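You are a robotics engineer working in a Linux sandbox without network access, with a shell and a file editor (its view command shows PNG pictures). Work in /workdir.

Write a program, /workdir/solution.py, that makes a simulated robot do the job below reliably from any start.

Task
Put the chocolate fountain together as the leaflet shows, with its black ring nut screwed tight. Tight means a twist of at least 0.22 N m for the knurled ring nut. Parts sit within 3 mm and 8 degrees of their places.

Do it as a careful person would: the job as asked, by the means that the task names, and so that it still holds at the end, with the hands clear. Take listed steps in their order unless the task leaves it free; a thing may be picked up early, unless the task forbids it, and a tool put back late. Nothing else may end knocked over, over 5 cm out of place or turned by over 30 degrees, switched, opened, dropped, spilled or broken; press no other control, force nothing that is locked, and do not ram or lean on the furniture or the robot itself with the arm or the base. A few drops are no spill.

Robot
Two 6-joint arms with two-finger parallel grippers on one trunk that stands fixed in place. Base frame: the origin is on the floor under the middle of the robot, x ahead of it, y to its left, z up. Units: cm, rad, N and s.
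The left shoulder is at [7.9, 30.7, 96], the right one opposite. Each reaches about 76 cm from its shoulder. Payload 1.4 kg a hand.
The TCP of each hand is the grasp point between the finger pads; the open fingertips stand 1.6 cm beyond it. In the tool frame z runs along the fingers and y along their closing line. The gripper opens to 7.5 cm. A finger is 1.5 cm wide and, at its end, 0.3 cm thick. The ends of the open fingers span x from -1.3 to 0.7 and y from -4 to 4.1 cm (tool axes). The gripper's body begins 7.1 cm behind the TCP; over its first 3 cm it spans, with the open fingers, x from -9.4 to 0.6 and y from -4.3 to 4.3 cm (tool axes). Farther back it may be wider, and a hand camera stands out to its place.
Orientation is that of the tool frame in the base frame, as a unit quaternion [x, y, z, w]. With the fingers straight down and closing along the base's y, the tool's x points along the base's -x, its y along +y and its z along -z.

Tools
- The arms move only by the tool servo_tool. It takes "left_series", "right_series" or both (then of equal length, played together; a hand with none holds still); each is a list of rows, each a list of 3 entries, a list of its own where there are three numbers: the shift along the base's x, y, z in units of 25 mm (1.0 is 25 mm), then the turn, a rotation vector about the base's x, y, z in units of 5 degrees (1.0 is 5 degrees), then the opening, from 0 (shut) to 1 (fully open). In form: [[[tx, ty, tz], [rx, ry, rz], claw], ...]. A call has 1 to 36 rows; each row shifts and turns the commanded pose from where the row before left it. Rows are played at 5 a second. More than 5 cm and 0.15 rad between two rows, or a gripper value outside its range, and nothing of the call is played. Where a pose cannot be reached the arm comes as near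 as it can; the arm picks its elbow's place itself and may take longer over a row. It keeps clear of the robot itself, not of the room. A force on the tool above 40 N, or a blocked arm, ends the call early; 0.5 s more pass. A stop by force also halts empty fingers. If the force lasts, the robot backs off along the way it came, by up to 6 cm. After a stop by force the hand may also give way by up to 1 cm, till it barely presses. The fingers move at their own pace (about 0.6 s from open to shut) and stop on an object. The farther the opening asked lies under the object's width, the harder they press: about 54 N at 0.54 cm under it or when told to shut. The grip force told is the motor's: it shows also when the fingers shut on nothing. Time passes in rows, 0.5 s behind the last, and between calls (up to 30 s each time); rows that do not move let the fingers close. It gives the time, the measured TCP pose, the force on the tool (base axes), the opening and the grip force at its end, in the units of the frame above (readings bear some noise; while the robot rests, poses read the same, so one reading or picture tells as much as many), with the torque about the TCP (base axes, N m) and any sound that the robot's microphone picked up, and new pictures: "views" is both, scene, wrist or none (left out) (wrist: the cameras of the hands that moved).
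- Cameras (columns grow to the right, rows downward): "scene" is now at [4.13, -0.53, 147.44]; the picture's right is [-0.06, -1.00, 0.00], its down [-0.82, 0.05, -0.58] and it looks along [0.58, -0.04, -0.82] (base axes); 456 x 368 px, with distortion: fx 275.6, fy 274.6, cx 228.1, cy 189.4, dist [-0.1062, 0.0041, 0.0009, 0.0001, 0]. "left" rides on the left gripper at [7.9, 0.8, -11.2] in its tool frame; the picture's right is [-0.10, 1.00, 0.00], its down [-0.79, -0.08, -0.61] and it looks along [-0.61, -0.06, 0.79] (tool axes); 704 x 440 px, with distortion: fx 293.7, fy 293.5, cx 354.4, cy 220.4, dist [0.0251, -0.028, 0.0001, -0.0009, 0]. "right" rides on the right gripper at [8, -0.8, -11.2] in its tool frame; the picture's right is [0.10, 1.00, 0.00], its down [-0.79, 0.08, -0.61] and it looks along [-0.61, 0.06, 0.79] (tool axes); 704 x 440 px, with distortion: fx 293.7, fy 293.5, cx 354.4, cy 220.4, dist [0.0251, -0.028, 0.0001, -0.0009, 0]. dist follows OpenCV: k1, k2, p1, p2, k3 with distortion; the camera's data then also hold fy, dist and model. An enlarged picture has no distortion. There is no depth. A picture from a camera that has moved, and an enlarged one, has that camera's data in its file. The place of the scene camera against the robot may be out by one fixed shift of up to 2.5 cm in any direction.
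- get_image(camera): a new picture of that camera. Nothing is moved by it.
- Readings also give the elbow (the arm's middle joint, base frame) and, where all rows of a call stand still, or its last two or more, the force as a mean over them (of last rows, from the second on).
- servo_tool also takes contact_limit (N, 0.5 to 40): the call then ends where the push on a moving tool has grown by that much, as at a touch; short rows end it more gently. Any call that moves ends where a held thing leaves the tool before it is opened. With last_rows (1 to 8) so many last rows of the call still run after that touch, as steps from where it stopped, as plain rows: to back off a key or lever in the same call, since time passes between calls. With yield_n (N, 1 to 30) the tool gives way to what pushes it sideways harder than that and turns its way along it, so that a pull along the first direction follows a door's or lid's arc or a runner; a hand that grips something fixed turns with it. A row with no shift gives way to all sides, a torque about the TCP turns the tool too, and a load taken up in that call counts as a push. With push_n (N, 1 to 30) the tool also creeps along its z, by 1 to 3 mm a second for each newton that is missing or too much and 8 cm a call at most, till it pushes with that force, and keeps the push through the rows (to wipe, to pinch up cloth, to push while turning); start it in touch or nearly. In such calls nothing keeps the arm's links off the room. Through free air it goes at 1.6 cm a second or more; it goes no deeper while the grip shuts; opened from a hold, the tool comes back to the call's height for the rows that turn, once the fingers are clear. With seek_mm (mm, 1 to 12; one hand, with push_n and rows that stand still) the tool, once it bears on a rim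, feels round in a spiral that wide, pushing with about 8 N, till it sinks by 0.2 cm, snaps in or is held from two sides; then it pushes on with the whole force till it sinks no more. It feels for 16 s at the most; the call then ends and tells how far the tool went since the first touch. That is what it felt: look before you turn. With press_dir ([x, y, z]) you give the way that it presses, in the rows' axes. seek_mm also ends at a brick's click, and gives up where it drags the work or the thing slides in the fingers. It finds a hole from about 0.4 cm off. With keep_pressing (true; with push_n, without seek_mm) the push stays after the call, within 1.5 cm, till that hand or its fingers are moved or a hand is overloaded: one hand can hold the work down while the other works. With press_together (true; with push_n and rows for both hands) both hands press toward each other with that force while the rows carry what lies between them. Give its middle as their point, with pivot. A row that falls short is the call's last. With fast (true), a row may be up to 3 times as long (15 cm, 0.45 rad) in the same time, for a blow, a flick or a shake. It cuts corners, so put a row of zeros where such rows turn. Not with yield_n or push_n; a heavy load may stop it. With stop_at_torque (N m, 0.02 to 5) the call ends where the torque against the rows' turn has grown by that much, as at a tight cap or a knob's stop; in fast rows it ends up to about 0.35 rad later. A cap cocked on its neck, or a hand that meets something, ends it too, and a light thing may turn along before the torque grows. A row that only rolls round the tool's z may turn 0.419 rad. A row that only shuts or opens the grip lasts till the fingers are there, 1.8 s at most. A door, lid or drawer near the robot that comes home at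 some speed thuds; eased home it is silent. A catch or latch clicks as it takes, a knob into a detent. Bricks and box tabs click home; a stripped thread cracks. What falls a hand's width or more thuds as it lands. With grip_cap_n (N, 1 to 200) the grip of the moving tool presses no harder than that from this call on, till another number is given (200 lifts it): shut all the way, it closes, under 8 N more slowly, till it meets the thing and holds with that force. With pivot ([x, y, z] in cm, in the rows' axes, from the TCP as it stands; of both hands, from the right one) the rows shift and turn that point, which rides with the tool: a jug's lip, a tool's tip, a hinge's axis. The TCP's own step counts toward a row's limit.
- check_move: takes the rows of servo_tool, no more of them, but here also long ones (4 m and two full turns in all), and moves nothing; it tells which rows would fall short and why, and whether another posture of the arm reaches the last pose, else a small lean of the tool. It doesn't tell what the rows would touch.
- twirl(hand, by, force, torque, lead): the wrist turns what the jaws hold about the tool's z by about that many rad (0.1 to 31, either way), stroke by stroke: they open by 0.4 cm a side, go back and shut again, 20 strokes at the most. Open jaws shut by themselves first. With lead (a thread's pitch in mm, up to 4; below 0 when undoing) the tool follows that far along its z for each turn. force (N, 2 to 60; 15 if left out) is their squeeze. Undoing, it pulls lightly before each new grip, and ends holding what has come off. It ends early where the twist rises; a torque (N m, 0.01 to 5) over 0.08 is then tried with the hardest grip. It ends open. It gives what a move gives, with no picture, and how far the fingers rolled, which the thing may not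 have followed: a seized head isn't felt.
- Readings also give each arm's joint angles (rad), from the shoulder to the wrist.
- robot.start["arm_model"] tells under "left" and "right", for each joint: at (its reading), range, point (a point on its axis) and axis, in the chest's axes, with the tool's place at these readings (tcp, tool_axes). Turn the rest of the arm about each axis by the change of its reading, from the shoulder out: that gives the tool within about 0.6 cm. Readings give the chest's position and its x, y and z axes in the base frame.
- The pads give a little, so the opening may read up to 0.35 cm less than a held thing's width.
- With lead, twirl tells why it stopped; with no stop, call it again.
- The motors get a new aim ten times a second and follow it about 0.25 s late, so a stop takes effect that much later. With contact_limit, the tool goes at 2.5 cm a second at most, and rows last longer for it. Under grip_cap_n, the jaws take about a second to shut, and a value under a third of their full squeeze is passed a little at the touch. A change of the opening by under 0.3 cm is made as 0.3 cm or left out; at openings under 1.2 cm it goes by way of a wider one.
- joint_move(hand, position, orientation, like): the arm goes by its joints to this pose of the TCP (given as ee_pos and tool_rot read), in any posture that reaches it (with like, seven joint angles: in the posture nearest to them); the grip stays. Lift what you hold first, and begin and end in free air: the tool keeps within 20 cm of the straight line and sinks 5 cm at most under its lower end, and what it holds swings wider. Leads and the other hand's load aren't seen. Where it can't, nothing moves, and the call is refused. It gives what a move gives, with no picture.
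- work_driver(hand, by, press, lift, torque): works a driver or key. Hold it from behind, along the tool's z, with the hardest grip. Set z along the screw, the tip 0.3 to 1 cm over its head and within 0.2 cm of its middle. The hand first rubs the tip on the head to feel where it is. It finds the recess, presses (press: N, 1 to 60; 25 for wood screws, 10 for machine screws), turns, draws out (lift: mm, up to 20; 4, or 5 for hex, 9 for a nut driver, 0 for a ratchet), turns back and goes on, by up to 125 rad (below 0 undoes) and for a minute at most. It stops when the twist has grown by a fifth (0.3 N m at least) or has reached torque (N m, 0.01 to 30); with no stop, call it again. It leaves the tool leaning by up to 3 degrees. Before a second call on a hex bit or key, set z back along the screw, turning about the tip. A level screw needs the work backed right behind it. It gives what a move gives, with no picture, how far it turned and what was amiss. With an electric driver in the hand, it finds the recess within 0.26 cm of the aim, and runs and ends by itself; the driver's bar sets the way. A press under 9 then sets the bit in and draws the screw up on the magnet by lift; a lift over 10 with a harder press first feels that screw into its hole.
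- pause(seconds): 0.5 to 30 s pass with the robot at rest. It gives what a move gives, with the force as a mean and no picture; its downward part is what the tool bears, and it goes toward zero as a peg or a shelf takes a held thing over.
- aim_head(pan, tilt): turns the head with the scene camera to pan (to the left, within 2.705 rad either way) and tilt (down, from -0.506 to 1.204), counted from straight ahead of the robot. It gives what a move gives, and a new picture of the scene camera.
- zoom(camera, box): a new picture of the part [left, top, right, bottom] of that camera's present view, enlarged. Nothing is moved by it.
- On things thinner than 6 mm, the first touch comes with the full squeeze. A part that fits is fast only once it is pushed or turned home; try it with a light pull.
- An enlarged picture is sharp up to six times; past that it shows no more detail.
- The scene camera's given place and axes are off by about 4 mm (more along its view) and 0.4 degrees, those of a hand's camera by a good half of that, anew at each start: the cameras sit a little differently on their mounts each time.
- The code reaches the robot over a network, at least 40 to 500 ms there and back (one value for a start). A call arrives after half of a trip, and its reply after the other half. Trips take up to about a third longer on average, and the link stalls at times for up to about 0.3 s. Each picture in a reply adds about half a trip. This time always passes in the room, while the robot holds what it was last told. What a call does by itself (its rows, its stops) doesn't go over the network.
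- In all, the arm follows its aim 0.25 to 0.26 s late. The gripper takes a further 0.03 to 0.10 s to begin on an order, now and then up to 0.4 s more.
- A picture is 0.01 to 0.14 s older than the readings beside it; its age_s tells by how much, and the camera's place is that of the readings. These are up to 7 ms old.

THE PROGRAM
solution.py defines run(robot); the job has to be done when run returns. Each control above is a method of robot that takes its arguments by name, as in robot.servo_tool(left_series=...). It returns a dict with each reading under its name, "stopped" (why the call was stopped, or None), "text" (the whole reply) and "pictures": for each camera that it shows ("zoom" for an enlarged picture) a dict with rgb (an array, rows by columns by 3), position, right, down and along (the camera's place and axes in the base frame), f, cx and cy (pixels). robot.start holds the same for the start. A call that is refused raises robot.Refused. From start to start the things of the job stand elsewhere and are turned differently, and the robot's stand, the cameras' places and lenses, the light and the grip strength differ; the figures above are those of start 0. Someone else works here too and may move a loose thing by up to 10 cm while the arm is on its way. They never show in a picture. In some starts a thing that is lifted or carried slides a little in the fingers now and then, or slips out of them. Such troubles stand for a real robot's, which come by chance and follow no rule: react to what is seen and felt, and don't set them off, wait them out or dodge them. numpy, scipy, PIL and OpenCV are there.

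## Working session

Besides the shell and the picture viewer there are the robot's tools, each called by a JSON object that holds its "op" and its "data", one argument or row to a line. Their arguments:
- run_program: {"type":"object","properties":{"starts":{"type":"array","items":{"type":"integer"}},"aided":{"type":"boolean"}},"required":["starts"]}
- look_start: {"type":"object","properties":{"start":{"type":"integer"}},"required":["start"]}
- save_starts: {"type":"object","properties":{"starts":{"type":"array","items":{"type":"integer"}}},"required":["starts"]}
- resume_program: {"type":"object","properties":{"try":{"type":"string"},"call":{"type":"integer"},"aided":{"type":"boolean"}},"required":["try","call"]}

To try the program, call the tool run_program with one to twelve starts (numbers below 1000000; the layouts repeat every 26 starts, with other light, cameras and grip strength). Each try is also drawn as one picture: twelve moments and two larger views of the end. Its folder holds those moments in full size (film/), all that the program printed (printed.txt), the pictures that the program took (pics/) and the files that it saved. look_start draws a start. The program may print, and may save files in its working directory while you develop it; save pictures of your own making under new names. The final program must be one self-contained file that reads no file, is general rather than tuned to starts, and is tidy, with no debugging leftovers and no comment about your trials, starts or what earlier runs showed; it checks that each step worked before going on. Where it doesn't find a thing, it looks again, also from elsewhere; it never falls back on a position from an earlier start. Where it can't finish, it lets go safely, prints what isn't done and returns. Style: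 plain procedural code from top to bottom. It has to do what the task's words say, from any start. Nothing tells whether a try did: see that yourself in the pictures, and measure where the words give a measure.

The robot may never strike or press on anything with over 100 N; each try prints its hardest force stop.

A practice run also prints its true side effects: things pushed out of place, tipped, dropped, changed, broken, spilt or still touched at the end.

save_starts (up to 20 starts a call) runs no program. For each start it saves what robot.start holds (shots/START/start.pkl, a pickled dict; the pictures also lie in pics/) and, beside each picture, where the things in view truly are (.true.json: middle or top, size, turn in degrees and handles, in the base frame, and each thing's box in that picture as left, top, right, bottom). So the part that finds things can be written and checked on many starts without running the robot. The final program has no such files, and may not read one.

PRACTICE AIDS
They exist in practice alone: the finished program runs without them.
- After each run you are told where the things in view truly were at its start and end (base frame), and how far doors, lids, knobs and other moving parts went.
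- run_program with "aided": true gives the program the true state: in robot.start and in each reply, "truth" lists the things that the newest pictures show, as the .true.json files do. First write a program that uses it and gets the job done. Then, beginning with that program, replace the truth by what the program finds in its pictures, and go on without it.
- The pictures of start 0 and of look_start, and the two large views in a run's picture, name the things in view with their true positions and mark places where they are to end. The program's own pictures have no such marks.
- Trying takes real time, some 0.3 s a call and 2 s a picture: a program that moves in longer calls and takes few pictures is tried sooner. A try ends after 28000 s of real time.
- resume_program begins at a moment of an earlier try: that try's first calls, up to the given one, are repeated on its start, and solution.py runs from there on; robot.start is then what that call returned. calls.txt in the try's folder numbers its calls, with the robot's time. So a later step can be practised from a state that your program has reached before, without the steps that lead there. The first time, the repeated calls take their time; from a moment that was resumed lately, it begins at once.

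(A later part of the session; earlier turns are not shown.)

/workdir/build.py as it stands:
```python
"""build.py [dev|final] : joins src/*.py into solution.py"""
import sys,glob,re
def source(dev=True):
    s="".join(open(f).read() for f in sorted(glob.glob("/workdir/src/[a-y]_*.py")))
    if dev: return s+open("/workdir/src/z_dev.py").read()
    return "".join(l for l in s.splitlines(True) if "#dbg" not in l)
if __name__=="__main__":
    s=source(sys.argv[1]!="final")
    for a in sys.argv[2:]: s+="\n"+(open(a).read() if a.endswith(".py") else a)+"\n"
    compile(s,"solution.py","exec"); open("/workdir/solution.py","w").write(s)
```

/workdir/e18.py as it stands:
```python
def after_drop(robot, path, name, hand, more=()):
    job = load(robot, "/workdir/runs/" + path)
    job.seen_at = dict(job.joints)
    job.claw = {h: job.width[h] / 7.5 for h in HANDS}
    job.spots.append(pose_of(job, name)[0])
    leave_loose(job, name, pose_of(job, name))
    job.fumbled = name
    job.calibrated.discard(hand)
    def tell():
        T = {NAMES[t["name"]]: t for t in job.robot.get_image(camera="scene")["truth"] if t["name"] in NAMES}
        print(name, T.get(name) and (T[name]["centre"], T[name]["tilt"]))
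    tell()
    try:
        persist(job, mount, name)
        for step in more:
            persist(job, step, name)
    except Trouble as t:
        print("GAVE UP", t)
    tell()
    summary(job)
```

{"op": "resume_program", "data": {
  "try": "046_start5",
  "call": 751,
  "aided": true
}}

```text
start 5: the program ran to its end; ended at 1365 s after 221 calls; force stops 0; side effects: none; picture: runs/054_start5/film.png
truly, at the start (base frame, cm): fountain base middle [36.4, 16.0, 78.3], turned 84.0 degrees; fountain basin middle [46.9, 46.3, 76.7], turned -11.0 degrees; fountain auger middle [42.6, -20.0, 82.8], turned -90.0 degrees; fountain column middle [59.0, -7.0, 82.1], turned 106.0 degrees; large fountain tier middle [48.6, -7.5, 77.1], turned -90.0 degrees; medium fountain tier middle [28.9, 0.7, 76.8], turned 78.0 degrees; small fountain tier middle [33.5, -23.2, 77.1], turned -78.0 degrees; fountain crown middle [24.8, 49.8, 76.2], turned 84.0 degrees; knurled ring nut middle [27.4, 36.2, 75.7], turned -172.0 degrees; green peg board middle [41.1, -12.5, 75.3], turned -90.0 degrees; green draining board middle [42.2, 42.7, 74.5], turned -84.0 degrees
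truly, at the end (base frame, cm): fountain base middle [36.2, 16.4, 78.3], turned 80.0 degrees; fountain basin middle [36.0, 16.4, 81.9], turned -60.0 degrees; fountain auger middle [35.9, 16.4, 88.0], turned 20.0 degrees; fountain column middle [35.9, 16.4, 88.3], turned 131.0 degrees; large fountain tier middle [36.0, 16.5, 86.5], turned -61.0 degrees; medium fountain tier middle [35.9, 16.5, 89.7], turned 72.0 degrees; small fountain tier middle [36.0, 16.4, 92.9], turned -39.0 degrees; fountain crown middle [41.6, 48.7, 76.6], turned 97.0 degrees; knurled ring nut middle [35.9, 16.4, 81.4], turned -6.0 degrees; green draining board middle [42.2, 42.7, 74.5], turned -84.0 degrees
rst:first + 36]}, views="none", **options))
                       ~~~~~~~~~~~~~~~~~~~~^^^^^^^^^^^^^^^^^^^^^^^^^^^^^^^^^^^^^^^^^^^^^^^^^^^^^^^^^^^^^^^^^^^^^^^
           ~~~~~~~~~~~~^^
Refused: 1.0013333333333334 is not a number from 0 to 1

crown: 1.0013333333333334 is not a number from 0 to 1
 1166 TROUBLE .py", line 837, in travel
    play(job, hand, tools)
    ~~~~^^^^^^^^^^^^^^^^^^
  File "solution.py", line 731, in play
    take_readings(job, job.robot.servo_tool(**{hand + "_series": rows[first:first + 36]}, views="none", **options))
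                       ~~~~~~~~~~~~~~~~~~~~^^^^^^^^^^^^^^^^^^^^^^^^^^^^^^^^^^^^^^^^^^^^^^^^^^^^^^^^^^^^^^^^^^^^^^^
           ~~~~~~~~~~~~^^
Refused: 1.0013333333333334 is not a number from 0 to 1

crown: 1.0013333333333334 is not a number from 0 to 1
 1166 TROUBLE .py", line 837, in travel
    play(job, hand, tools)
    ~~~~^^^^^^^^^^^^^^^^^^
  File "solution.py", line 731, in play
    take_readings(job, job.robot.servo_tool(**{hand + "_series": rows[first:first + 36]}, views="none", **options))
                       ~~~~~~~~~~~~~~~~~~~~^^^^^^^^^^^^^^^^^^^^^^^^^^^^^^^^^^^^^^^^^^^^^^^^^^^^^^^^^^^^^^^^^^^^^^^
           ~~~~~~~~~~~~^^
Refused: 1.0013333333333334 is not a number from 0 to 1

crown: 1.0013333333333334 is not a number from 0 to 1
 1166 TROUBLE .py", line 837, in travel
    play(job, hand, tools)
    ~~~~^^^^^^^^^^^^^^^^^^
  File "solution.py", line 731, in play
    take_readings(job, job.robot.servo_tool(**{hand + "_series": rows[first:first + 36]}, views="none", **options))
                       ~~~~~~~~~~~~~~~~~~~~^^^^^^^^^^^^^^^^^^^^^^^^^^^^^^^^^^^^^^^^^^^^^^^^^^^^^^^^^^^^^^^^^^^^^^^
           ~~~~~~~~~~~~^^
Refused: 1.0013333333333334 is not a number from 0 to 1

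GAVE UP giving up on the crown
crown ([41.6, 48.7, 76.6], 180)
sim 1166 s, looks 81
```

```bash
cd /workdir && sed -i 's|job.width\[h\] / 7.5 for|min(job.width[h] / 7.5, 1) for|' e18.py && python build.py dev e18.py 'def run(robot):
    after_drop(robot, "046_start5/job_2.pkl", "crown", "left")'
```

```text
(no output)
```

{"op": "resume_program", "data": {
  "try": "046_start5",
  "call": 751,
  "aided": true
}}

```text
start 5: the program ran to its end; ended at 1356 s after 112 calls; force stops 0; side effects: none; picture: runs/055_start5/film.png
truly, at the start (base frame, cm): fountain base middle [36.4, 16.0, 78.3], turned 84.0 degrees; fountain basin middle [46.9, 46.3, 76.7], turned -11.0 degrees; fountain auger middle [42.6, -20.0, 82.8], turned -90.0 degrees; fountain column middle [59.0, -7.0, 82.1], turned 106.0 degrees; large fountain tier middle [48.6, -7.5, 77.1], turned -90.0 degrees; medium fountain tier middle [28.9, 0.7, 76.8], turned 78.0 degrees; small fountain tier middle [33.5, -23.2, 77.1], turned -78.0 degrees; fountain crown middle [24.8, 49.8, 76.2], turned 84.0 degrees; knurled ring nut middle [27.4, 36.2, 75.7], turned -172.0 degrees; green peg board middle [41.1, -12.5, 75.3], turned -90.0 degrees; green draining board middle [42.2, 42.7, 74.5], turned -84.0 degrees
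truly, at the end (base frame, cm): fountain base middle [36.2, 16.4, 78.3], turned 80.0 degrees; fountain basin middle [36.0, 16.4, 81.9], turned -60.0 degrees; fountain auger middle [35.9, 16.4, 88.0], turned 20.0 degrees; fountain column middle [35.9, 16.4, 88.3], turned 131.0 degrees; large fountain tier middle [36.0, 16.5, 86.5], turned -61.0 degrees; medium fountain tier middle [35.9, 16.5, 89.7], turned 72.0 degrees; small fountain tier middle [36.0, 16.4, 92.9], turned -39.0 degrees; fountain crown middle [35.9, 16.5, 96.6], turned 78.0 degrees; knurled ring nut middle [35.9, 16.4, 81.4], turned -6.0 degrees; green draining board middle [42.2, 42.7, 74.5], turned -84.0 degrees
crown ([41.6, 48.7, 76.6], 180)
crown ([35.9, 16.5, 96.6], 0)
sim 1355 s, looks 24
```

```bash
cd /workdir && grep -v "TEXT\|^       " runs/055_start5/log.txt | grep -v "look.* s: \(large\|mediu\|small\|colum\)" | cut -c1-160 | head -70
```

```text
 1166 look 2 s: crown s0.17 n229 odd0.0 d1.80 0.9deg REJECTED
 1166 hits crown 0.37 (65,22 t18) crown 0.37 (70,8 t20) crown 0.33 (79,17 t15) crown 0.56 (41,50 t180) crown 0.40 (70,7 t19) crown 0.40 (71,8 t78) crown 0.40 (6
 1166 look 3 s: crown s0.70 n159 odd1.3 d1.05 0.4deg 
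 1166 hits
 1166 travel left height 99 short -0.3 ends 6.0 4.3 
 1193 look 4 l: basin s0.69 n277 odd0.2 d0.36 0.2deg 
 1193 travel left height 99 short -1.5 ends 4.4 6.0 
 1198 loose crown [  5.89  32.85 -17.58] 179.9 deg
 1198 TAKE crown left tilt 2.57 heading -1.09 [41.1 49.8 78.7]
 1198 travel left height 88 short -1.9 ends 6.0 6.0 
 1226 look 6 l: crown s0.69 n273 odd1.6 d0.92 0.8deg 
 1229 look 7 l: crown s0.64 n344 odd1.3 d0.16 0.5deg 
 1232 grip 4.19 57.1
 1234 look 8 l: crown s0.53 n287 odd0.4 d0.08 0.1deg 
 1234 in hand [ 0.07 -0.08  0.06] [0.1 0.3 0. ]
 1234 ASIDE [ 32.5 -21.2  79.4] [ 0.   -0.99 -0.16]
 1234 carry merit 1.97 heading -1.69
 1234 travel left height 94 short 0.2 ends 0.9 3.0 
 1246    step [-0.02, -3.89, -0.86] 0.2deg [-1.54, 2.29, 0.46]
 1247    step [0.03, -3.36, -0.7] 0.4deg [-1.25, 1.88, -0.19]
 1248    step [0.0, -3.14, -0.48] 0.4deg [-1.66, 2.75, 0.12]
 1250    step [-0.15, -3.05, -0.2] 0.8deg [0.75, -0.43, 0.16]
 1251    step [0.0, -2.59, -0.33] 0.3deg [-0.62, 1.11, 0.34]
 1252    step [0.07, -2.18, -0.39] 0.1deg [0.46, -0.66, 0.37]
 1253    step [0.08, -1.62, -0.37] 0.2deg [-1.14, 1.52, 0.2]
 1254    step [0.01, -1.3, -0.24] 0.2deg [-0.26, 1.04, 0.8]
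 1255    step [0.04, -0.95, -0.16] 0.1deg [-0.7, 0.91, 0.56]
 1256    step [-0.03, -0.81, -0.06] 0.3deg [0.16, 0.07, 0.98]
 1258    step [-0.15, -0.82, 0.18] 0.9deg [-0.36, -0.15, 1.62]
 1259 pressed 0.66 at 0.78  [0.06, 0.65, -0.76]
 1262 travel left height 99 short -0.7 ends 3.5 6.0 
 1272 look 10 s: crown s0.17 n231 odd0.0 d1.81 1.1deg REJECTED
 1272 hits crown 0.39 (70,7 t17) crown 0.31 (79,17 t15) crown 0.40 (70,8 t178) crown 0.40 (70,7 t19) crown 0.38 (33,-20 t76) crown 0.37 (70,10 t74) crown 0.36 (
 1272 look 11 s: crown s0.29 n156 odd0.0 d0.42 7.9deg REJECTED
 1272 look 12 s: crown s0.26 n158 odd0.0 d0.36 1.9deg REJECTED
 1272 look 13 s: crown s0.28 n156 odd0.0 d0.83 9.7deg REJECTED
 1272 look 14 s: crown s0.51 n108 odd0.4 d0.27 0.7deg 
 1272 hits
 1272 TAKE crown right tilt 0.81 heading -0.64 [ 32.7 -20.1  78.2]
 1272 travel right height 88 short -0.2 ends 6.0 5.3 
 1300 look 15 r: crown s0.70 n293 odd1.7 d0.54 0.8deg 
 1303 look 16 r: crown s0.65 n363 odd0.8 d0.01 0.3deg 
 1308 grip 5.37 57.4
 1310 look 17 r: crown s0.53 n283 odd1.4 d0.19 1.8deg 
 1310 in hand [-0.02  0.04 -0.1 ] [-0.8 -1.6  0. ]
 1310 carry merit 2.00 heading 1.01
 1310 travel right height 102 short 0.4 ends 1.5 4.1 
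 1320 look 18 r: crown s0.57 n281 odd0.6 d0.02 0.4deg 
 1320 in hand [ 0.01 -0.02 -0.01] [ 0.4  0.1 -0. ]
 1320 look 20 r: crown s0.54 n230 odd0.3 d0.01 0.1deg 
 1320 off [-0.48 -0.49  5.09]
 1327    step [0.03, -0.02, 3.6] 0.0deg [0.07, 0.16, -0.34]
 1328    step [-0.04, -0.01, 3.25] 0.0deg [1.59, 2.74, 0.91]
 1329    step [-0.02, -0.06, 2.94] 0.1deg [1.1, 1.92, 0.61]
 1330    step [0.01, 0.04, 2.61] 0.0deg [1.06, 0.84, 0.62]
 1331    step [-0.04, -0.03, 1.98] 0.2deg [1.25, 2.03, 0.54]
 1331 look 22 r: crown s0.51 n232 odd0.4 d0.01 0.0deg 
 1331 off [-0.08  0.02  1.93]
 1334    step [-0.01, 0.04, 1.63] 0.1deg [1.39, 1.96, 0.93]
 1335    step [-0.0, -0.05, 1.17] 0.3deg [1.08, 2.28, 0.82]
 1336    step [-0.02, 0.02, 0.9] 0.2deg [1.41, 1.64, 1.04]
 1337    step [-0.02, -0.03, 0.43] 0.2deg [1.93, 2.62, 1.01]
 1338    step [-0.05, -0.02, 0.08] 0.2deg [1.48, 1.89, 1.04]
 1339    step [-0.0, 0.08, 0.01] 0.7deg [2.34, 3.37, 2.07]
 1341    step [0.15, 0.25, -0.02] 1.4deg [1.16, 1.19, 2.3]
 1342 pressed 0.75 at -0.02  [-0.61, -0.52, -1.68]
 1345 look 23 r: crown s0.58 n338 odd0.5 d0.12 0.2deg 
 1345 travel right height 107 short -0.8 ends 3.2 6.0 
 1355 look 24 s: basin s0.80 n383 odd0.5 d0.06 0.1deg 
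 1355 SEATED crown [-0.02  0.04 -0.01] 0.2 deg
```

```bash
cd /workdir && python build.py final && awk 'length>120' solution.py; cp -r src tmp/src_056; python build.py dev
```

```text
(no output)
```

{"op": "run_program", "data": {
  "starts": [142,143,144,145,146,147,148,149,150,151,152,153],
  "aided": true
}}

```text
start 142: the program ran to its end; ended at 1250 s after 729 calls; force stops 0; side effects: none; picture: runs/056_start142/film.png
truly, at the start (base frame, cm): fountain base middle [44.7, 11.8, 78.3], turned 60.0 degrees; fountain basin middle [50.8, 37.6, 76.7], turned 80.0 degrees; fountain auger middle [45.9, -23.1, 82.8], turned -93.0 degrees; fountain column middle [66.7, -20.3, 82.1], turned -118.0 degrees; large fountain tier middle [58.7, -7.4, 76.9], turned -94.0 degrees; medium fountain tier middle [31.9, -22.8, 77.1], turned -141.0 degrees; small fountain tier middle [54.8, -29.9, 76.9], turned -38.0 degrees; fountain crown middle [30.1, 47.1, 76.6], turned 145.0 degrees; knurled ring nut middle [29.6, 29.0, 75.6], turned 23.0 degrees; green draining board middle [44.6, 37.8, 74.5], turned -85.0 degrees; green peg board middle [44.8, -15.5, 75.3], turned -93.0 degrees
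truly, at the end (base frame, cm): fountain base middle [44.7, 11.9, 78.3], turned 59.0 degrees; fountain basin middle [44.5, 12.0, 81.9], turned 41.0 degrees; fountain auger middle [44.5, 12.0, 88.0], turned -62.0 degrees; fountain column middle [44.5, 12.0, 88.3], turned -75.0 degrees; large fountain tier middle [44.5, 12.1, 86.5], turned -111.0 degrees; medium fountain tier middle [44.5, 12.0, 89.7], turned -102.0 degrees; small fountain tier middle [44.5, 12.1, 92.9], turned 58.0 degrees; fountain crown middle [44.5, 12.0, 96.6], turned 42.0 degrees; knurled ring nut middle [44.5, 12.0, 81.4], turned -157.0 degrees
column: the right arm was stopped: stopped in row 5 (right hand): the held thing left the tool; the commanded pose is now the measured one
  692 TROUBLE 
large tier: the right camera does not find the large tier
  871 TROUBLE 
 1248 FINAL basin -0.02 nut 0.02 auger 0.02 colum 0.04 large -0.04 mediu -0.06 small -0.06 crown -0.02
The fountain is together and its nut is tight.
sim 1248 s, looks 208

start 143: the program ran to its end; ended at 995 s after 642 calls; force stops 0; side effects: none; picture: runs/056_start143/film.png
truly, at the start (base frame, cm): fountain base middle [47.2, 4.7, 78.3], turned -73.0 degrees; fountain basin middle [50.8, 41.2, 76.7], turned 160.0 degrees; fountain auger middle [44.5, -33.7, 82.8], turned -90.0 degrees; fountain column middle [66.0, -10.1, 82.1], turned 164.0 degrees; large fountain tier middle [55.3, -26.5, 77.1], turned 103.0 degrees; medium fountain tier middle [31.2, -18.7, 77.1], turned -160.0 degrees; small fountain tier middle [29.9, -34.2, 77.1], turned 12.0 degrees; fountain crown middle [33.5, 34.6, 76.6], turned -104.0 degrees; knurled ring nut middle [34.9, 25.3, 75.8], turned -90.0 degrees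; green draining board middle [47.0, 33.0, 74.5], turned -104.0 degrees; green peg board middle [43.0, -26.2, 75.3], turned -90.0 degrees
truly, at the end (base frame, cm): fountain base middle [47.3, 4.8, 78.3], turned -74.0 degrees; fountain basin middle [47.5, 4.9, 81.9], turned 113.0 degrees; fountain auger middle [47.5, 4.9, 88.0], turned -17.0 degrees; fountain column middle [47.6, 4.9, 88.3], turned 177.0 degrees; large fountain tier middle [47.5, 4.9, 86.5], turned 151.0 degrees; medium fountain tier middle [47.7, 4.9, 89.7], turned -129.0 degrees; small fountain tier middle [47.6, 4.9, 92.9], turned 130.0 degrees; fountain crown middle [47.6, 4.9, 96.6], turned 168.0 degrees; knurled ring nut middle [47.6, 4.9, 81.4], turned -119.0 degrees
  993 FINAL basin -0.00 nut 0.00 auger 0.01 colum 0.01 large 0.00 mediu -0.05 small -0.05 crown -0.00
The fountain is together and its nut is tight.
sim 993 s, looks 185

start 144: the program ran to its end; ended at 1042 s after 640 calls; force stops 0; side effects: none; picture: runs/056_start144/film.png
truly, at the start (base frame, cm): fountain base middle [46.9, 14.4, 78.3], turned -89.0 degrees; fountain basin middle [55.6, 53.9, 76.7], turned -113.0 degrees; fountain auger middle [53.8, -21.1, 82.8], turned -92.0 degrees; fountain column middle [66.4, -19.2, 83.1], turned -3.0 degrees; large fountain tier middle [61.1, -4.9, 77.1], turned 52.0 degrees; medium fountain tier middle [37.9, -2.0, 76.7], turned 155.0 degrees; small fountain tier middle [35.5, -20.9, 76.8], turned 92.0 degrees; fountain crown middle [35.2, 55.4, 76.2], turned -136.0 degrees; knurled ring nut middle [37.0, 35.9, 75.8], turned -51.0 degrees; green draining board middle [50.1, 43.4, 74.5], turned -86.0 degrees
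truly, at the end (base frame, cm): fountain base middle [47.0, 14.5, 78.3], turned -90.0 degrees; fountain basin middle [47.3, 14.5, 81.9], turned -157.0 degrees; fountain auger middle [47.3, 14.5, 88.0], turned -36.0 degrees; fountain column middle [47.3, 14.5, 88.3], turned 28.0 degrees; large fountain tier middle [47.3, 14.5, 86.5], turned 58.0 degrees; medium fountain tier middle [47.3, 14.5, 89.7], turned 180.0 degrees; small fountain tier middle [47.3, 14.5, 92.9], turned 166.0 degrees; fountain crown middle [47.3, 14.5, 96.6], turned 148.0 degrees; knurled ring nut middle [47.3, 14.5, 81.4], turned -90.0 degrees
 1040 FINAL basin -0.01 nut -0.00 auger 0.02 colum 0.01 large -0.03 mediu -0.06 small -0.04 crown -0.01
The fountain is together and its nut is tight.
sim 1040 s, looks 177

start 145: the program ran to its end; ended at 975 s after 625 calls; force stops 0; side effects: none; picture: runs/056_start145/film.png
truly, at the start (base frame, cm): fountain base middle [37.0, 10.9, 78.3], turned 12.0 degrees; fountain basin middle [41.6, 47.1, 76.7], turned 177.0 degrees; fountain auger middle [42.6, -25.0, 82.8], turned -90.0 degrees; fountain column middle [54.2, -20.2, 83.1], turned 135.0 degrees; large fountain tier middle [57.9, -6.8, 76.7], turned -91.0 degrees; medium fountain tier middle [36.7, -10.5, 77.1], turned -113.0 degrees; small fountain tier middle [26.6, -23.8, 77.1], turned -103.0 degrees; fountain crown middle [27.4, 52.4, 76.3], turned -2.0 degrees; knurled ring nut middle [26.1, 42.9, 75.8], turned 120.0 degrees; green draining board middle [39.7, 38.3, 74.5], turned -95.0 degrees; green peg board middle [41.1, -17.5, 75.3], turned -90.0 degrees
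truly, at the end (base frame, cm): fountain base middle [37.0, 10.9, 78.3], turned 11.0 degrees; fountain basin middle [36.9, 11.2, 81.9], turned 136.0 degrees; fountain auger middle [36.9, 11.2, 88.0], turned -48.0 degrees; fountain column middle [36.9, 11.2, 88.3], turned 176.0 degrees; large fountain tier middle [36.8, 11.2, 86.5], turned -62.0 degrees; medium fountain tier middle [36.8, 11.2, 89.7], turned -97.0 degrees; small fountain tier middle [36.9, 11.3, 92.9], turned -43.0 degrees; fountain crown middle [36.9, 11.3, 96.6], turned -128.0 degrees; knurled ring nut middle [36.9, 11.2, 81.4], turned -11.0 degrees; green draining board middle [39.7, 38.3, 74.5], turned -95.0 degrees
  973 FINAL basin -0.01 nut 0.02 auger 0.01 colum -0.06 large -0.01 mediu -0.04 small 0.01 crown 0.06
The fountain is together and its nut is tight.
sim 973 s, looks 175

start 146: the program ran to its end; ended at 1301 s after 673 calls; force stops 0; side effects: none; picture: runs/056_start146/film.png
truly, at the start (base frame, cm): fountain base middle [50.5, 9.6, 78.3], turned -90.0 degrees; fountain basin middle [48.1, 28.6, 76.7], turned -97.0 degrees; fountain auger middle [44.6, -25.1, 82.8], turned -93.0 degrees; fountain column middle [68.2, -26.1, 82.1], turned 25.0 degrees; large fountain tier middle [56.1, -8.5, 76.9], turned 137.0 degrees; medium fountain tier middle [30.1, -6.8, 76.9], turned -35.0 degrees; small fountain tier middle [34.6, -26.8, 77.1], turned -119.0 degrees; fountain crown middle [38.9, 45.2, 76.6], turned -167.0 degrees; knurled ring nut middle [29.7, 43.8, 75.8], turned -111.0 degrees; green draining board middle [43.4, 36.9, 74.5], turned -92.0 degrees; green peg board middle [43.5, -17.5, 75.3], turned -93.0 degrees
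truly, at the end (base frame, cm): fountain base middle [50.5, 9.6, 78.3], turned -90.0 degrees; fountain basin middle [50.8, 9.5, 81.9], turned -114.0 degrees; fountain auger middle [50.8, 9.6, 88.0], turned -34.0 degrees; fountain column middle [50.8, 9.6, 88.3], turned 62.0 degrees; large fountain tier middle [50.8, 9.6, 86.5], turned 145.0 degrees; medium fountain tier middle [50.8, 9.6, 89.7], turned 10.0 degrees; small fountain tier middle [50.8, 9.6, 92.9], turned -89.0 degrees; fountain crown middle [50.8, 9.6, 96.6], turned 143.0 degrees; knurled ring nut middle [50.8, 9.6, 81.4], turned 154.0 degrees; green draining board middle [43.4, 36.9, 74.5], turned -92.0 degrees
small tier: the left arm was stopped: stopped in row 8 (left hand): the held thing left the tool; the commanded pose is now the measured one
 1075 TROUBLE 
 1298 FINAL basin 0.01 nut 0.01 auger 0.02 colum 0.01 large -0.01 mediu -0.04 small -0.02 crown 0.02
The fountain is together and its nut is tight.
sim 1298 s, looks 194

start 147: the program ran to its end; ended at 1324 s after 646 calls; force stops 0; side effects: none; picture: runs/056_start147/film.png
truly, at the start (base frame, cm): fountain base middle [53.4, 17.1, 78.3], turned -126.0 degrees; fountain basin middle [56.5, 47.4, 76.7], turned -176.0 degrees; fountain auger middle [52.5, -18.9, 82.8], turned -90.0 degrees; fountain column middle [70.6, -14.3, 82.1], turned -89.0 degrees; large fountain tier middle [58.5, -6.4, 77.1], turned -90.0 degrees; medium fountain tier middle [40.0, -2.5, 77.1], turned -135.0 degrees; small fountain tier middle [42.0, -21.6, 77.1], turned -179.0 degrees; fountain crown middle [37.6, 54.7, 76.6], turned -151.0 degrees; knurled ring nut middle [36.6, 33.5, 75.7], turned -121.0 degrees; green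 draining board middle [51.4, 43.8, 74.5], turned -86.0 degrees
truly, at the end (base frame, cm): fountain base middle [53.4, 17.1, 78.3], turned -127.0 degrees; fountain basin middle [53.6, 16.9, 81.9], turned 154.0 degrees; fountain auger middle [53.6, 16.9, 88.0], turned -6.0 degrees; fountain column middle [53.7, 17.0, 88.3], turned -57.0 degrees; large fountain tier middle [53.7, 17.0, 86.5], turned -71.0 degrees; medium fountain tier middle [53.7, 17.0, 89.7], turned -106.0 degrees; small fountain tier middle [53.7, 17.0, 92.9], turned -140.0 degrees; fountain crown middle [53.7, 17.0, 96.6], turned 154.0 degrees; knurled ring nut middle [53.7, 17.0, 81.4], turned 169.0 degrees
 1320 FINAL basin 0.01 nut 0.00 auger -0.01 colum 0.04 large -0.01 mediu -0.04 small -0.05 crown -0.02
The fountain is together and its nut is tight.
sim 1320 s, looks 178

start 148: the program ran to its end; ended at 1002 s after 635 calls; force stops 0; side effects: none; picture: runs/056_start148/film.png
truly, at the start (base frame, cm): fountain base middle [39.4, 4.0, 78.3], turned 79.0 degrees; fountain basin middle [52.9, 27.1, 76.7], turned -91.0 degrees; fountain auger middle [50.2, -34.0, 82.8], turned -85.0 degrees; fountain column middle [62.0, -31.3, 83.1], turned 139.0 degrees; large fountain tier middle [54.8, -15.5, 77.1], turned -160.0 degrees; medium fountain tier middle [33.6, -15.0, 76.7], turned 170.0 degrees; small fountain tier middle [37.0, -32.0, 77.1], turned -73.0 degrees; fountain crown middle [33.9, 28.3, 76.6], turned -140.0 degrees; knurled ring nut middle [37.8, 41.8, 75.4], turned 179.0 degrees; green draining board middle [48.1, 27.2, 74.5], turned -91.0 degrees; green peg board middle [48.1, -26.7, 75.3], turned -85.0 degrees
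truly, at the end (base frame, cm): fountain base middle [39.4, 4.1, 78.3], turned 78.0 degrees; fountain basin middle [39.1, 4.0, 81.9], turned -128.0 degrees; fountain auger middle [39.1, 4.1, 88.0], turned 13.0 degrees; fountain column middle [39.1, 4.1, 88.3], turned -174.0 degrees; large fountain tier middle [39.2, 4.2, 86.5], turned -130.0 degrees; medium fountain tier middle [39.2, 4.2, 89.7], turned 144.0 degrees; small fountain tier middle [39.1, 4.2, 92.9], turned -69.0 degrees; fountain crown middle [39.1, 4.1, 96.6], turned 128.0 degrees; knurled ring nut middle [39.1, 4.1, 81.4], turned 91.0 degrees
 1000 FINAL basin -0.00 nut 0.03 auger 0.01 colum 0.01 large 0.01 mediu -0.01 small -0.01 crown -0.00
The fountain is together and its nut is tight.
sim 1000 s, looks 178

start 149: the program ran to its end; ended at 1005 s after 659 calls; force stops 0; side effects: none; picture: runs/056_start149/film.png
truly, at the start (base frame, cm): fountain base middle [36.4, 5.4, 78.3], turned -147.0 degrees; fountain basin middle [43.3, 46.2, 76.7], turned 8.0 degrees; fountain auger middle [40.4, -31.0, 82.8], turned -90.0 degrees; fountain column middle [53.1, -30.7, 83.1], turned -7.0 degrees; large fountain tier middle [48.1, -16.7, 77.1], turned -49.0 degrees; medium fountain tier middle [26.9, -21.9, 77.1], turned -4.0 degrees; small fountain tier middle [29.0, -35.4, 77.1], turned -134.0 degrees; fountain crown middle [27.5, 43.5, 76.6], turned 63.0 degrees; knurled ring nut middle [26.2, 33.5, 75.6], turned 95.0 degrees; green peg board middle [38.8, -23.5, 75.3], turned -90.0 degrees; green draining board middle [41.7, 37.3, 74.5], turned -83.0 degrees
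truly, at the end (base frame, cm): fountain base middle [36.4, 5.4, 78.3], turned -148.0 degrees; fountain basin middle [36.5, 5.1, 81.9], turned -51.0 degrees; fountain auger middle [36.5, 5.1, 88.0], turned -31.0 degrees; fountain column middle [36.6, 5.1, 88.3], turned 32.0 degrees; large fountain tier middle [36.6, 5.1, 86.5], turned -16.0 degrees; medium fountain tier middle [36.6, 5.2, 89.7], turned 37.0 degrees; small fountain tier middle [36.6, 5.2, 92.9], turned -12.0 degrees; fountain crown middle [36.6, 5.1, 96.6], turned -67.0 degrees; knurled ring nut middle [36.5, 5.1, 81.4], turned 144.0 degrees; green draining board middle [41.7, 37.3, 74.5], turned -83.0 degrees
 1003 FINAL basin 0.01 nut -0.00 auger 0.01 colum -0.01 large 0.05 mediu -0.02 small -0.01 crown 0.02
The fountain is together and its nut is tight.
sim 1003 s, looks 193

start 150: the program ran to its end; ended at 1228 s after 757 calls; force stops 0; side effects: none; picture: runs/056_start150/film.png
truly, at the start (base frame, cm): fountain base middle [42.5, 10.4, 78.3], turned -158.0 degrees; fountain basin middle [53.9, 45.8, 76.7], turned 76.0 degrees; fountain auger middle [52.6, -25.0, 82.8], turned -90.0 degrees; fountain column middle [71.1, -5.1, 82.1], turned -82.0 degrees; large fountain tier middle [58.6, -12.5, 77.1], turned -90.0 degrees; medium fountain tier middle [35.6, -8.6, 76.8], turned -125.0 degrees; small fountain tier middle [44.0, -27.3, 77.1], turned 120.0 degrees; fountain crown middle [38.6, 50.8, 76.3], turned -82.0 degrees; knurled ring nut middle [37.0, 26.0, 75.6], turned 142.0 degrees; green peg board middle [51.1, -17.5, 75.3], turned -90.0 degrees; green draining board middle [50.6, 37.4, 74.5], turned -89.0 degrees
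truly, at the end (base frame, cm): fountain base middle [42.5, 10.6, 78.3], turned -159.0 degrees; fountain basin middle [42.6, 10.2, 81.9], turned 36.0 degrees; fountain auger middle [42.6, 10.3, 88.0], turned -41.0 degrees; fountain column middle [42.6, 10.3, 88.3], turned -31.0 degrees; large fountain tier middle [42.6, 10.3, 86.5], turned -61.0 degrees; medium fountain tier middle [42.6, 10.4, 89.7], turned -149.0 degrees; small fountain tier middle [42.6, 10.4, 92.9], turned 165.0 degrees; fountain crown middle [42.6, 10.3, 96.6], turned -158.0 degrees; knurled ring nut middle [42.6, 10.3, 81.4], turned -173.0 degrees
nut: the left camera does not find the nut
  172 TROUBLE 
nut: the nut is not in the fingers as it should be
  241 TROUBLE 
 1226 FINAL basin -0.01 nut 0.00 auger 0.01 colum 0.03 large -0.02 mediu -0.05 small -0.05 crown -0.03
The fountain is together and its nut is tight.
sim 1226 s, looks 215

start 151: the program ran to its end; ended at 1049 s after 640 calls; force stops 0; side effects: none; picture: runs/056_start151/film.png
truly, at the start (base frame, cm): fountain base middle [47.0, 22.6, 78.3], turned 90.0 degrees; fountain basin middle [50.7, 49.8, 76.7], turned -95.0 degrees; fountain auger middle [48.5, -15.9, 82.8], turned -88.0 degrees; fountain column middle [61.0, -11.9, 83.1], turned 66.0 degrees; large fountain tier middle [61.7, 0.9, 76.8], turned 83.0 degrees; medium fountain tier middle [30.7, -1.3, 77.0], turned -23.0 degrees; small fountain tier middle [30.6, -14.8, 76.9], turned -15.0 degrees; fountain crown middle [37.5, 60.9, 76.6], turned -51.0 degrees; knurled ring nut middle [30.5, 52.2, 75.7], turned -40.0 degrees; green peg board middle [46.8, -8.4, 75.3], turned -88.0 degrees
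truly, at the end (base frame, cm): fountain base middle [46.9, 22.7, 78.3], turned 88.0 degrees; fountain basin middle [46.7, 22.7, 81.9], turned -129.0 degrees; fountain auger middle [46.6, 22.7, 88.0], turned -32.0 degrees; fountain column middle [46.7, 22.7, 88.3], turned 137.0 degrees; large fountain tier middle [46.6, 22.7, 86.5], turned 68.0 degrees; medium fountain tier middle [46.7, 22.7, 89.7], turned 51.0 degrees; small fountain tier middle [46.7, 22.7, 92.9], turned 69.0 degrees; fountain crown middle [46.7, 22.7, 96.6], turned -105.0 degrees; knurled ring nut middle [46.6, 22.7, 81.4], turned -166.0 degrees; green draining board middle [45.9, 50.2, 74.5], turned -95.0 degrees
 1047 FINAL basin -0.01 nut 0.01 auger 0.02 colum 0.02 large -0.02 mediu -0.02 small -0.02 crown -0.00
The fountain is together and its nut is tight.
sim 1047 s, looks 177

start 152: the program ran to its end; ended at 1073 s after 652 calls; force stops 0; side effects: none; picture: runs/056_start152/film.png
truly, at the start (base frame, cm): fountain base middle [47.7, 14.7, 78.3], turned -85.0 degrees; fountain basin middle [58.1, 45.6, 76.7], turned -172.0 degrees; fountain auger middle [55.0, -22.3, 82.8], turned -95.0 degrees; fountain column middle [62.3, -19.7, 83.1], turned 162.0 degrees; large fountain tier middle [65.4, -7.3, 77.1], turned 121.0 degrees; medium fountain tier middle [44.3, -11.1, 77.1], turned 33.0 degrees; small fountain tier middle [42.5, -24.3, 77.1], turned -3.0 degrees; fountain crown middle [41.2, 32.5, 76.6], turned 24.0 degrees; knurled ring nut middle [52.2, 31.0, 75.8], turned 92.0 degrees; green peg board middle [54.1, -14.7, 75.3], turned -95.0 degrees; green draining board middle [53.0, 43.5, 74.5], turned -82.0 degrees
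truly, at the end (base frame, cm): fountain base middle [47.6, 14.7, 78.3], turned -85.0 degrees; fountain basin middle [47.9, 14.7, 81.9], turned 154.0 degrees; fountain auger middle [47.9, 14.7, 88.0], turned -28.0 degrees; fountain column middle [47.9, 14.7, 88.3], turned -159.0 degrees; large fountain tier middle [47.9, 14.8, 86.5], turned 136.0 degrees; medium fountain tier middle [48.0, 14.7, 89.7], turned 61.0 degrees; small fountain tier middle [47.9, 14.7, 92.9], turned 36.0 degrees; fountain crown middle [47.9, 14.7, 96.6], turned 10.0 degrees; knurled ring nut middle [47.9, 14.7, 81.4], turned 43.0 degrees
small tier: the small tier is not in the fingers as it should be
  949 TROUBLE 
 1071 FINAL basin -0.01 nut 0.01 auger 0.02 colum 0.02 large -0.01 mediu -0.04 small -0.04 crown -0.02
The fountain is together and its nut is tight.
sim 1071 s, looks 189

start 153: the program ran to its end; ended at 1204 s after 695 calls; force stops 0; side effects: none; picture: runs/056_start153/film.png
truly, at the start (base frame, cm): fountain base middle [53.1, 8.2, 78.3], turned 81.0 degrees; fountain basin middle [57.8, 43.4, 76.7], turned 2.0 degrees; fountain auger middle [47.6, -30.0, 82.8], turned -90.0 degrees; fountain column middle [66.9, -28.9, 82.1], turned -58.0 degrees; large fountain tier middle [57.8, -11.3, 76.8], turned 48.0 degrees; medium fountain tier middle [31.2, -8.3, 76.7], turned -62.0 degrees; small fountain tier middle [30.4, -29.4, 77.0], turned -74.0 degrees; fountain crown middle [34.3, 40.2, 76.3], turned -159.0 degrees; knurled ring nut middle [40.7, 22.4, 75.8], turned 39.0 degrees; green peg board middle [46.1, -22.5, 75.3], turned -90.0 degrees; green draining board middle [50.8, 33.3, 74.5], turned -87.0 degrees
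truly, at the end (base frame, cm): fountain base middle [53.1, 8.2, 78.3], turned 81.0 degrees; fountain basin middle [52.8, 8.2, 81.9], turned -40.0 degrees; fountain auger middle [52.8, 8.3, 88.0], turned -42.0 degrees; fountain column middle [52.8, 8.3, 88.3], turned -18.0 degrees; large fountain tier middle [52.9, 8.3, 86.5], turned 50.0 degrees; medium fountain tier middle [52.8, 8.3, 89.7], turned -16.0 degrees; small fountain tier middle [52.8, 8.3, 92.9], turned -9.0 degrees; fountain crown middle [52.7, 8.2, 96.6], turned 74.0 degrees; knurled ring nut middle [52.8, 8.3, 81.4], turned 14.0 degrees
medium tier: the left arm was stopped: stopped in row 5 (left hand): the held thing left the tool; the commanded pose is now the measured one
  906 TROUBLE 
 1201 FINAL basin 0.01 nut 0.01 auger 0.01 colum 0.04 large -0.08 mediu -0.07 small -0.08 crown -0.05
The fountain is together and its nut is tight.
sim 1201 s, looks 189
```

```bash
cd /workdir && for d in runs/056_*; do echo "$d $(grep -h FLOOR $d/log.txt | cut -c7-) | $(grep -h TWISTS $d/log.txt | sed 's/.*TWISTS //; s/push.*//') | side $(grep -c SIDESTEP $d/log.txt) | maxshort $(grep -ho 'short [-0-9.]*' $d/log.txt | awk '{print $2}' | sort -g | tail -1)"; done; grep -h SIDESTEP runs/056_*/log.txt | head -12
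```

```text
runs/056_start142 FLOOR -0.59 pressed 0.87 | [0.0, 0.14, 0.2, 0.22, 0.3, 0.34, 0.37, 0.43, 0.47]  | side 2 | maxshort 1.7
runs/056_start143 FLOOR -0.09 pressed 0.80 | [0.0, 0.11, 0.19, 0.29, 0.36, 0.39, 0.44, 0.44]  | side 3 | maxshort 1.3
runs/056_start144 FLOOR -0.12 pressed 0.94 | [0.0, 0.08, 0.21, 0.29, 0.33, 0.39, 0.44, 0.39, 0.46]  | side 3 | maxshort 1.2
runs/056_start145 FLOOR 0.00 pressed 0.73 | [0.0, 0.13, 0.25, 0.38, 0.46, 0.47]  | side 0 | maxshort 1.6
runs/056_start146 FLOOR -0.07 pressed 0.76 | [0.0, 0.11, 0.22, 0.28, 0.35, 0.4, 0.44, 0.4, 0.47]  | side 3 | maxshort 0.5
runs/056_start147 FLOOR 0.23 pressed 0.81 | [0.0, 0.16, 0.23, 0.27, 0.34, 0.4, 0.48, 0.47]  | side 3 | maxshort 0.5
runs/056_start148 FLOOR -0.19 pressed 0.87 | [0.0, 0.1, 0.23, 0.26, 0.32, 0.38, 0.39, 0.39, 0.47, 0.47]  | side 1 | maxshort 1.5
runs/056_start149 FLOOR -0.19 pressed 0.86 | [0.0, 0.14, 0.18, 0.34, 0.37, 0.41, 0.46]  | side 0 | maxshort 1.3
runs/056_start150 FLOOR 0.00 pressed 0.69 | [0.0, 0.13, 0.21, 0.35, 0.36, 0.38, 0.44, 0.46]  | side 2 | maxshort 1.2
runs/056_start151 FLOOR 0.17 pressed 0.84 | [0.0, 0.08, 0.17, 0.25, 0.26, 0.34, 0.36, 0.38, 0.46, 0.46]  | side 3 | maxshort 0.5
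runs/056_start152 FLOOR -0.22 pressed 0.69 | [0.0, 0.12, 0.29, 0.34, 0.41, 0.4, 0.45]  | side 3 | maxshort 0.5
runs/056_start153 FLOOR -0.48 pressed 0.80 | [0.0, 0.08, 0.2, 0.31, 0.32, 0.39, 0.44, 0.4, 0.47]  | side 3 | maxshort 0.9
 1009 travel right height 92 short -0.5 ends 2.5 6.0 SIDESTEP
 1099 travel left height 95 short -0.4 ends 2.1 6.0 SIDESTEP
  698 travel right height 97 short -0.7 ends 2.5 6.0 SIDESTEP
  776 travel right height 94 short -0.6 ends 2.4 6.0 SIDESTEP
  858 travel left height 97 short -0.6 ends 2.4 6.0 SIDESTEP
  739 travel right height 97 short -0.8 ends 2.7 6.0 SIDESTEP
  826 travel left height 93 short -0.7 ends 2.3 6.0 SIDESTEP
  903 travel left height 97 short -0.4 ends 2.1 6.0 SIDESTEP
  834 travel right height 97 short -0.7 ends 2.5 6.0 SIDESTEP
  935 travel right height 92 short -0.4 ends 2.6 6.0 SIDESTEP
 1035 travel left height 97 short -0.5 ends 2.1 6.0 SIDESTEP
  926 travel right height 94 short -0.8 ends 3.1 6.0 SIDESTEP
```

```bash
cd /workdir && awk '/^ *[0-9]+ /{t=$1} t>215 && t<262' runs/056_start150/log.txt | grep -v "TEXT\|   step" | cut -c1-150 | head -34; echo; awk '/^ *[0-9]+ /{t=$1} t>930 && t<965' runs/056_start152/log.txt | grep -v "TEXT\|   step" | cut -c1-150 | head -30
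```

```text
  219 look 50 s: basin s0.73 n468 odd0.1 d0.01 0.0deg 
           base s0.55 n149 odd0.7 d0.04 0.2deg 
  219 loose nut [-5.8  15.69 -4.88] 17.2 deg
  219 TAKE nut left tilt 0.27 heading -1.51 [36.2 26.6 77.3]
  219 travel left height 89 short -1.6 ends 6.0 6.0 
  226 look 51 l: nut s0.32 n277 odd0.0 d0.79 0.1deg REJECTED
  226 look 52 l: nut s0.34 n280 odd1.4 d0.76 1.1deg 
  232 look 53 l: nut s0.30 n391 odd0.0 d0.11 0.5deg REJECTED
  232 look 54 l: nut s0.28 n392 odd0.4 d0.11 0.5deg 
  239 grip 5.31 59.5
  241 look 55 l: nut s0.17 n314 odd0.0 d0.98 4.0deg REJECTED
  241 look 56 l: nut s0.10 n312 odd0.0 d1.15 7.0deg REJECTED
  241 look 57 l: nut s0.17 n318 odd0.0 d0.96 1.1deg REJECTED
  241 look 58 l: nut s0.09 n312 odd0.0 d1.14 6.9deg REJECTED
  241 look 59 l: nut s0.15 n83 odd0.0 d1.47 42.9deg REJECTED
  241 TROUBLE 
  241 SAVED t241
  241 ASIDE [53.5 46.5 76.6] [0. 0. 1.]
  241 carry merit 1.87 heading 0.53
  241 travel left height 84 short 0.0 ends -0.5 3.1 

  932 look 156 l: small s0.44 n437 odd1.1 d0.30 0.2deg 
  939 grip 4.18 52.5
  940 look 157 l: small s0.39 n352 odd0.0 d0.13 0.2deg REJECTED
  940 look 158 l: small s0.41 n329 odd0.0 d0.14 0.2deg REJECTED
  940 look 159 l: small s0.39 n352 odd0.7 d0.13 0.2deg 
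  940 in hand [-0.07 -0.05 -0.45] [ 0.1 -0.4 -0. ]
  940 carry merit 1.80 heading -0.33
  940 travel left height 106 short 0.0 ends 0.4 3.8 
  949 look 160 l: small s0.10 n364 odd0.0 d0.24 1.3deg REJECTED
  949 look 161 l: small s0.22 n367 odd0.0 d0.62 1.2deg REJECTED
  949 look 162 l: small s0.10 n364 odd0.0 d0.25 1.3deg REJECTED
  949 look 163 l: small s0.22 n366 odd0.0 d0.61 1.2deg REJECTED
  949 look 164 s: small s0.41 n152 odd0.0 d0.45 0.3deg REJECTED
  949 look 165 l: small s0.25 n287 odd0.0 d0.64 1.2deg REJECTED
  949 TROUBLE 
  949 SAVED t948
  949 travel left height 96 short 0.2 ends 4.2 6.0 
  959 look 166 s: mediu s0.37 n209 odd0.2 d0.05 0.0deg 
           large s0.40 n48 odd0.3 d0.02 0.0deg 
           colum s0.64 n60 odd0.8 d0.05 0.1deg 
           auger s0.30 n17 odd0.0 d0.00 0.0deg REJECTED
           basin s0.77 n189 odd0.3 d0.01 0.0deg 
  959 loose small tier [ -5.15 -38.88  -7.  ] 0.9 deg
  959 carry merit 1.80 heading -0.33
  959 travel left height 105 short 0.4 ends 6.0 3.8 
```

```bash
cd /workdir && ls && wc -l src/* && diff -rq src tmp/src_056; cat build.py
```

```text
__pycache__
build.py
calib.py
calib2.py
dev.py
dv.py
e1.py
e10.py
e11.py
e12.py
e13.py
e14.py
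e15.py
e16.py
e17.py
e18.py
e2.py
e3.py
e4.py
e5.py
e6.py
e7.py
e8.py
e9.py
ed.py
kin.py
lay.py
mont.py
p1.py
p2.py
p3.py
p4.py
p5.py
p6.py
pics
pv.py
q1.py
q2.py
q3.py
q4.py
q5.py
q6.py
q7.py
q8.py
rs.py
runs
shapes0.py
shapes1.py
shots
solution.py
src
st.py
start0
t1.py
t10.py
t11.py
t12.py
t13.py
t14.py
t15.py
t16.py
t17.py
t18.py
t19.py
t19b.py
t2.py
t20.py
t21.py
t3.py
t4.py
t5.py
t6.py
t7.py
t8.py
t9.py
tmp
vis.py
  139 src/a_head.py
   68 src/b_arm.py
  248 src/c_vision.py
  228 src/d_state.py
  173 src/e_motion.py
  209 src/f_find.py
  137 src/g_plan.py
  519 src/h_steps.py
  108 src/z_dev.py
 1829 total
"""build.py [dev|final] : joins src/*.py into solution.py"""
import sys,glob,re
def source(dev=True):
    s="".join(open(f).read() for f in sorted(glob.glob("/workdir/src/[a-y]_*.py")))
    if dev: return s+open("/workdir/src/z_dev.py").read()
    return "".join(l for l in s.splitlines(True) if "#dbg" not in l)
if __name__=="__main__":
    s=source(sys.argv[1]!="final")
    for a in sys.argv[2:]: s+="\n"+(open(a).read() if a.endswith(".py") else a)+"\n"
    compile(s,"solution.py","exec"); open("/workdir/solution.py","w").write(s)
```

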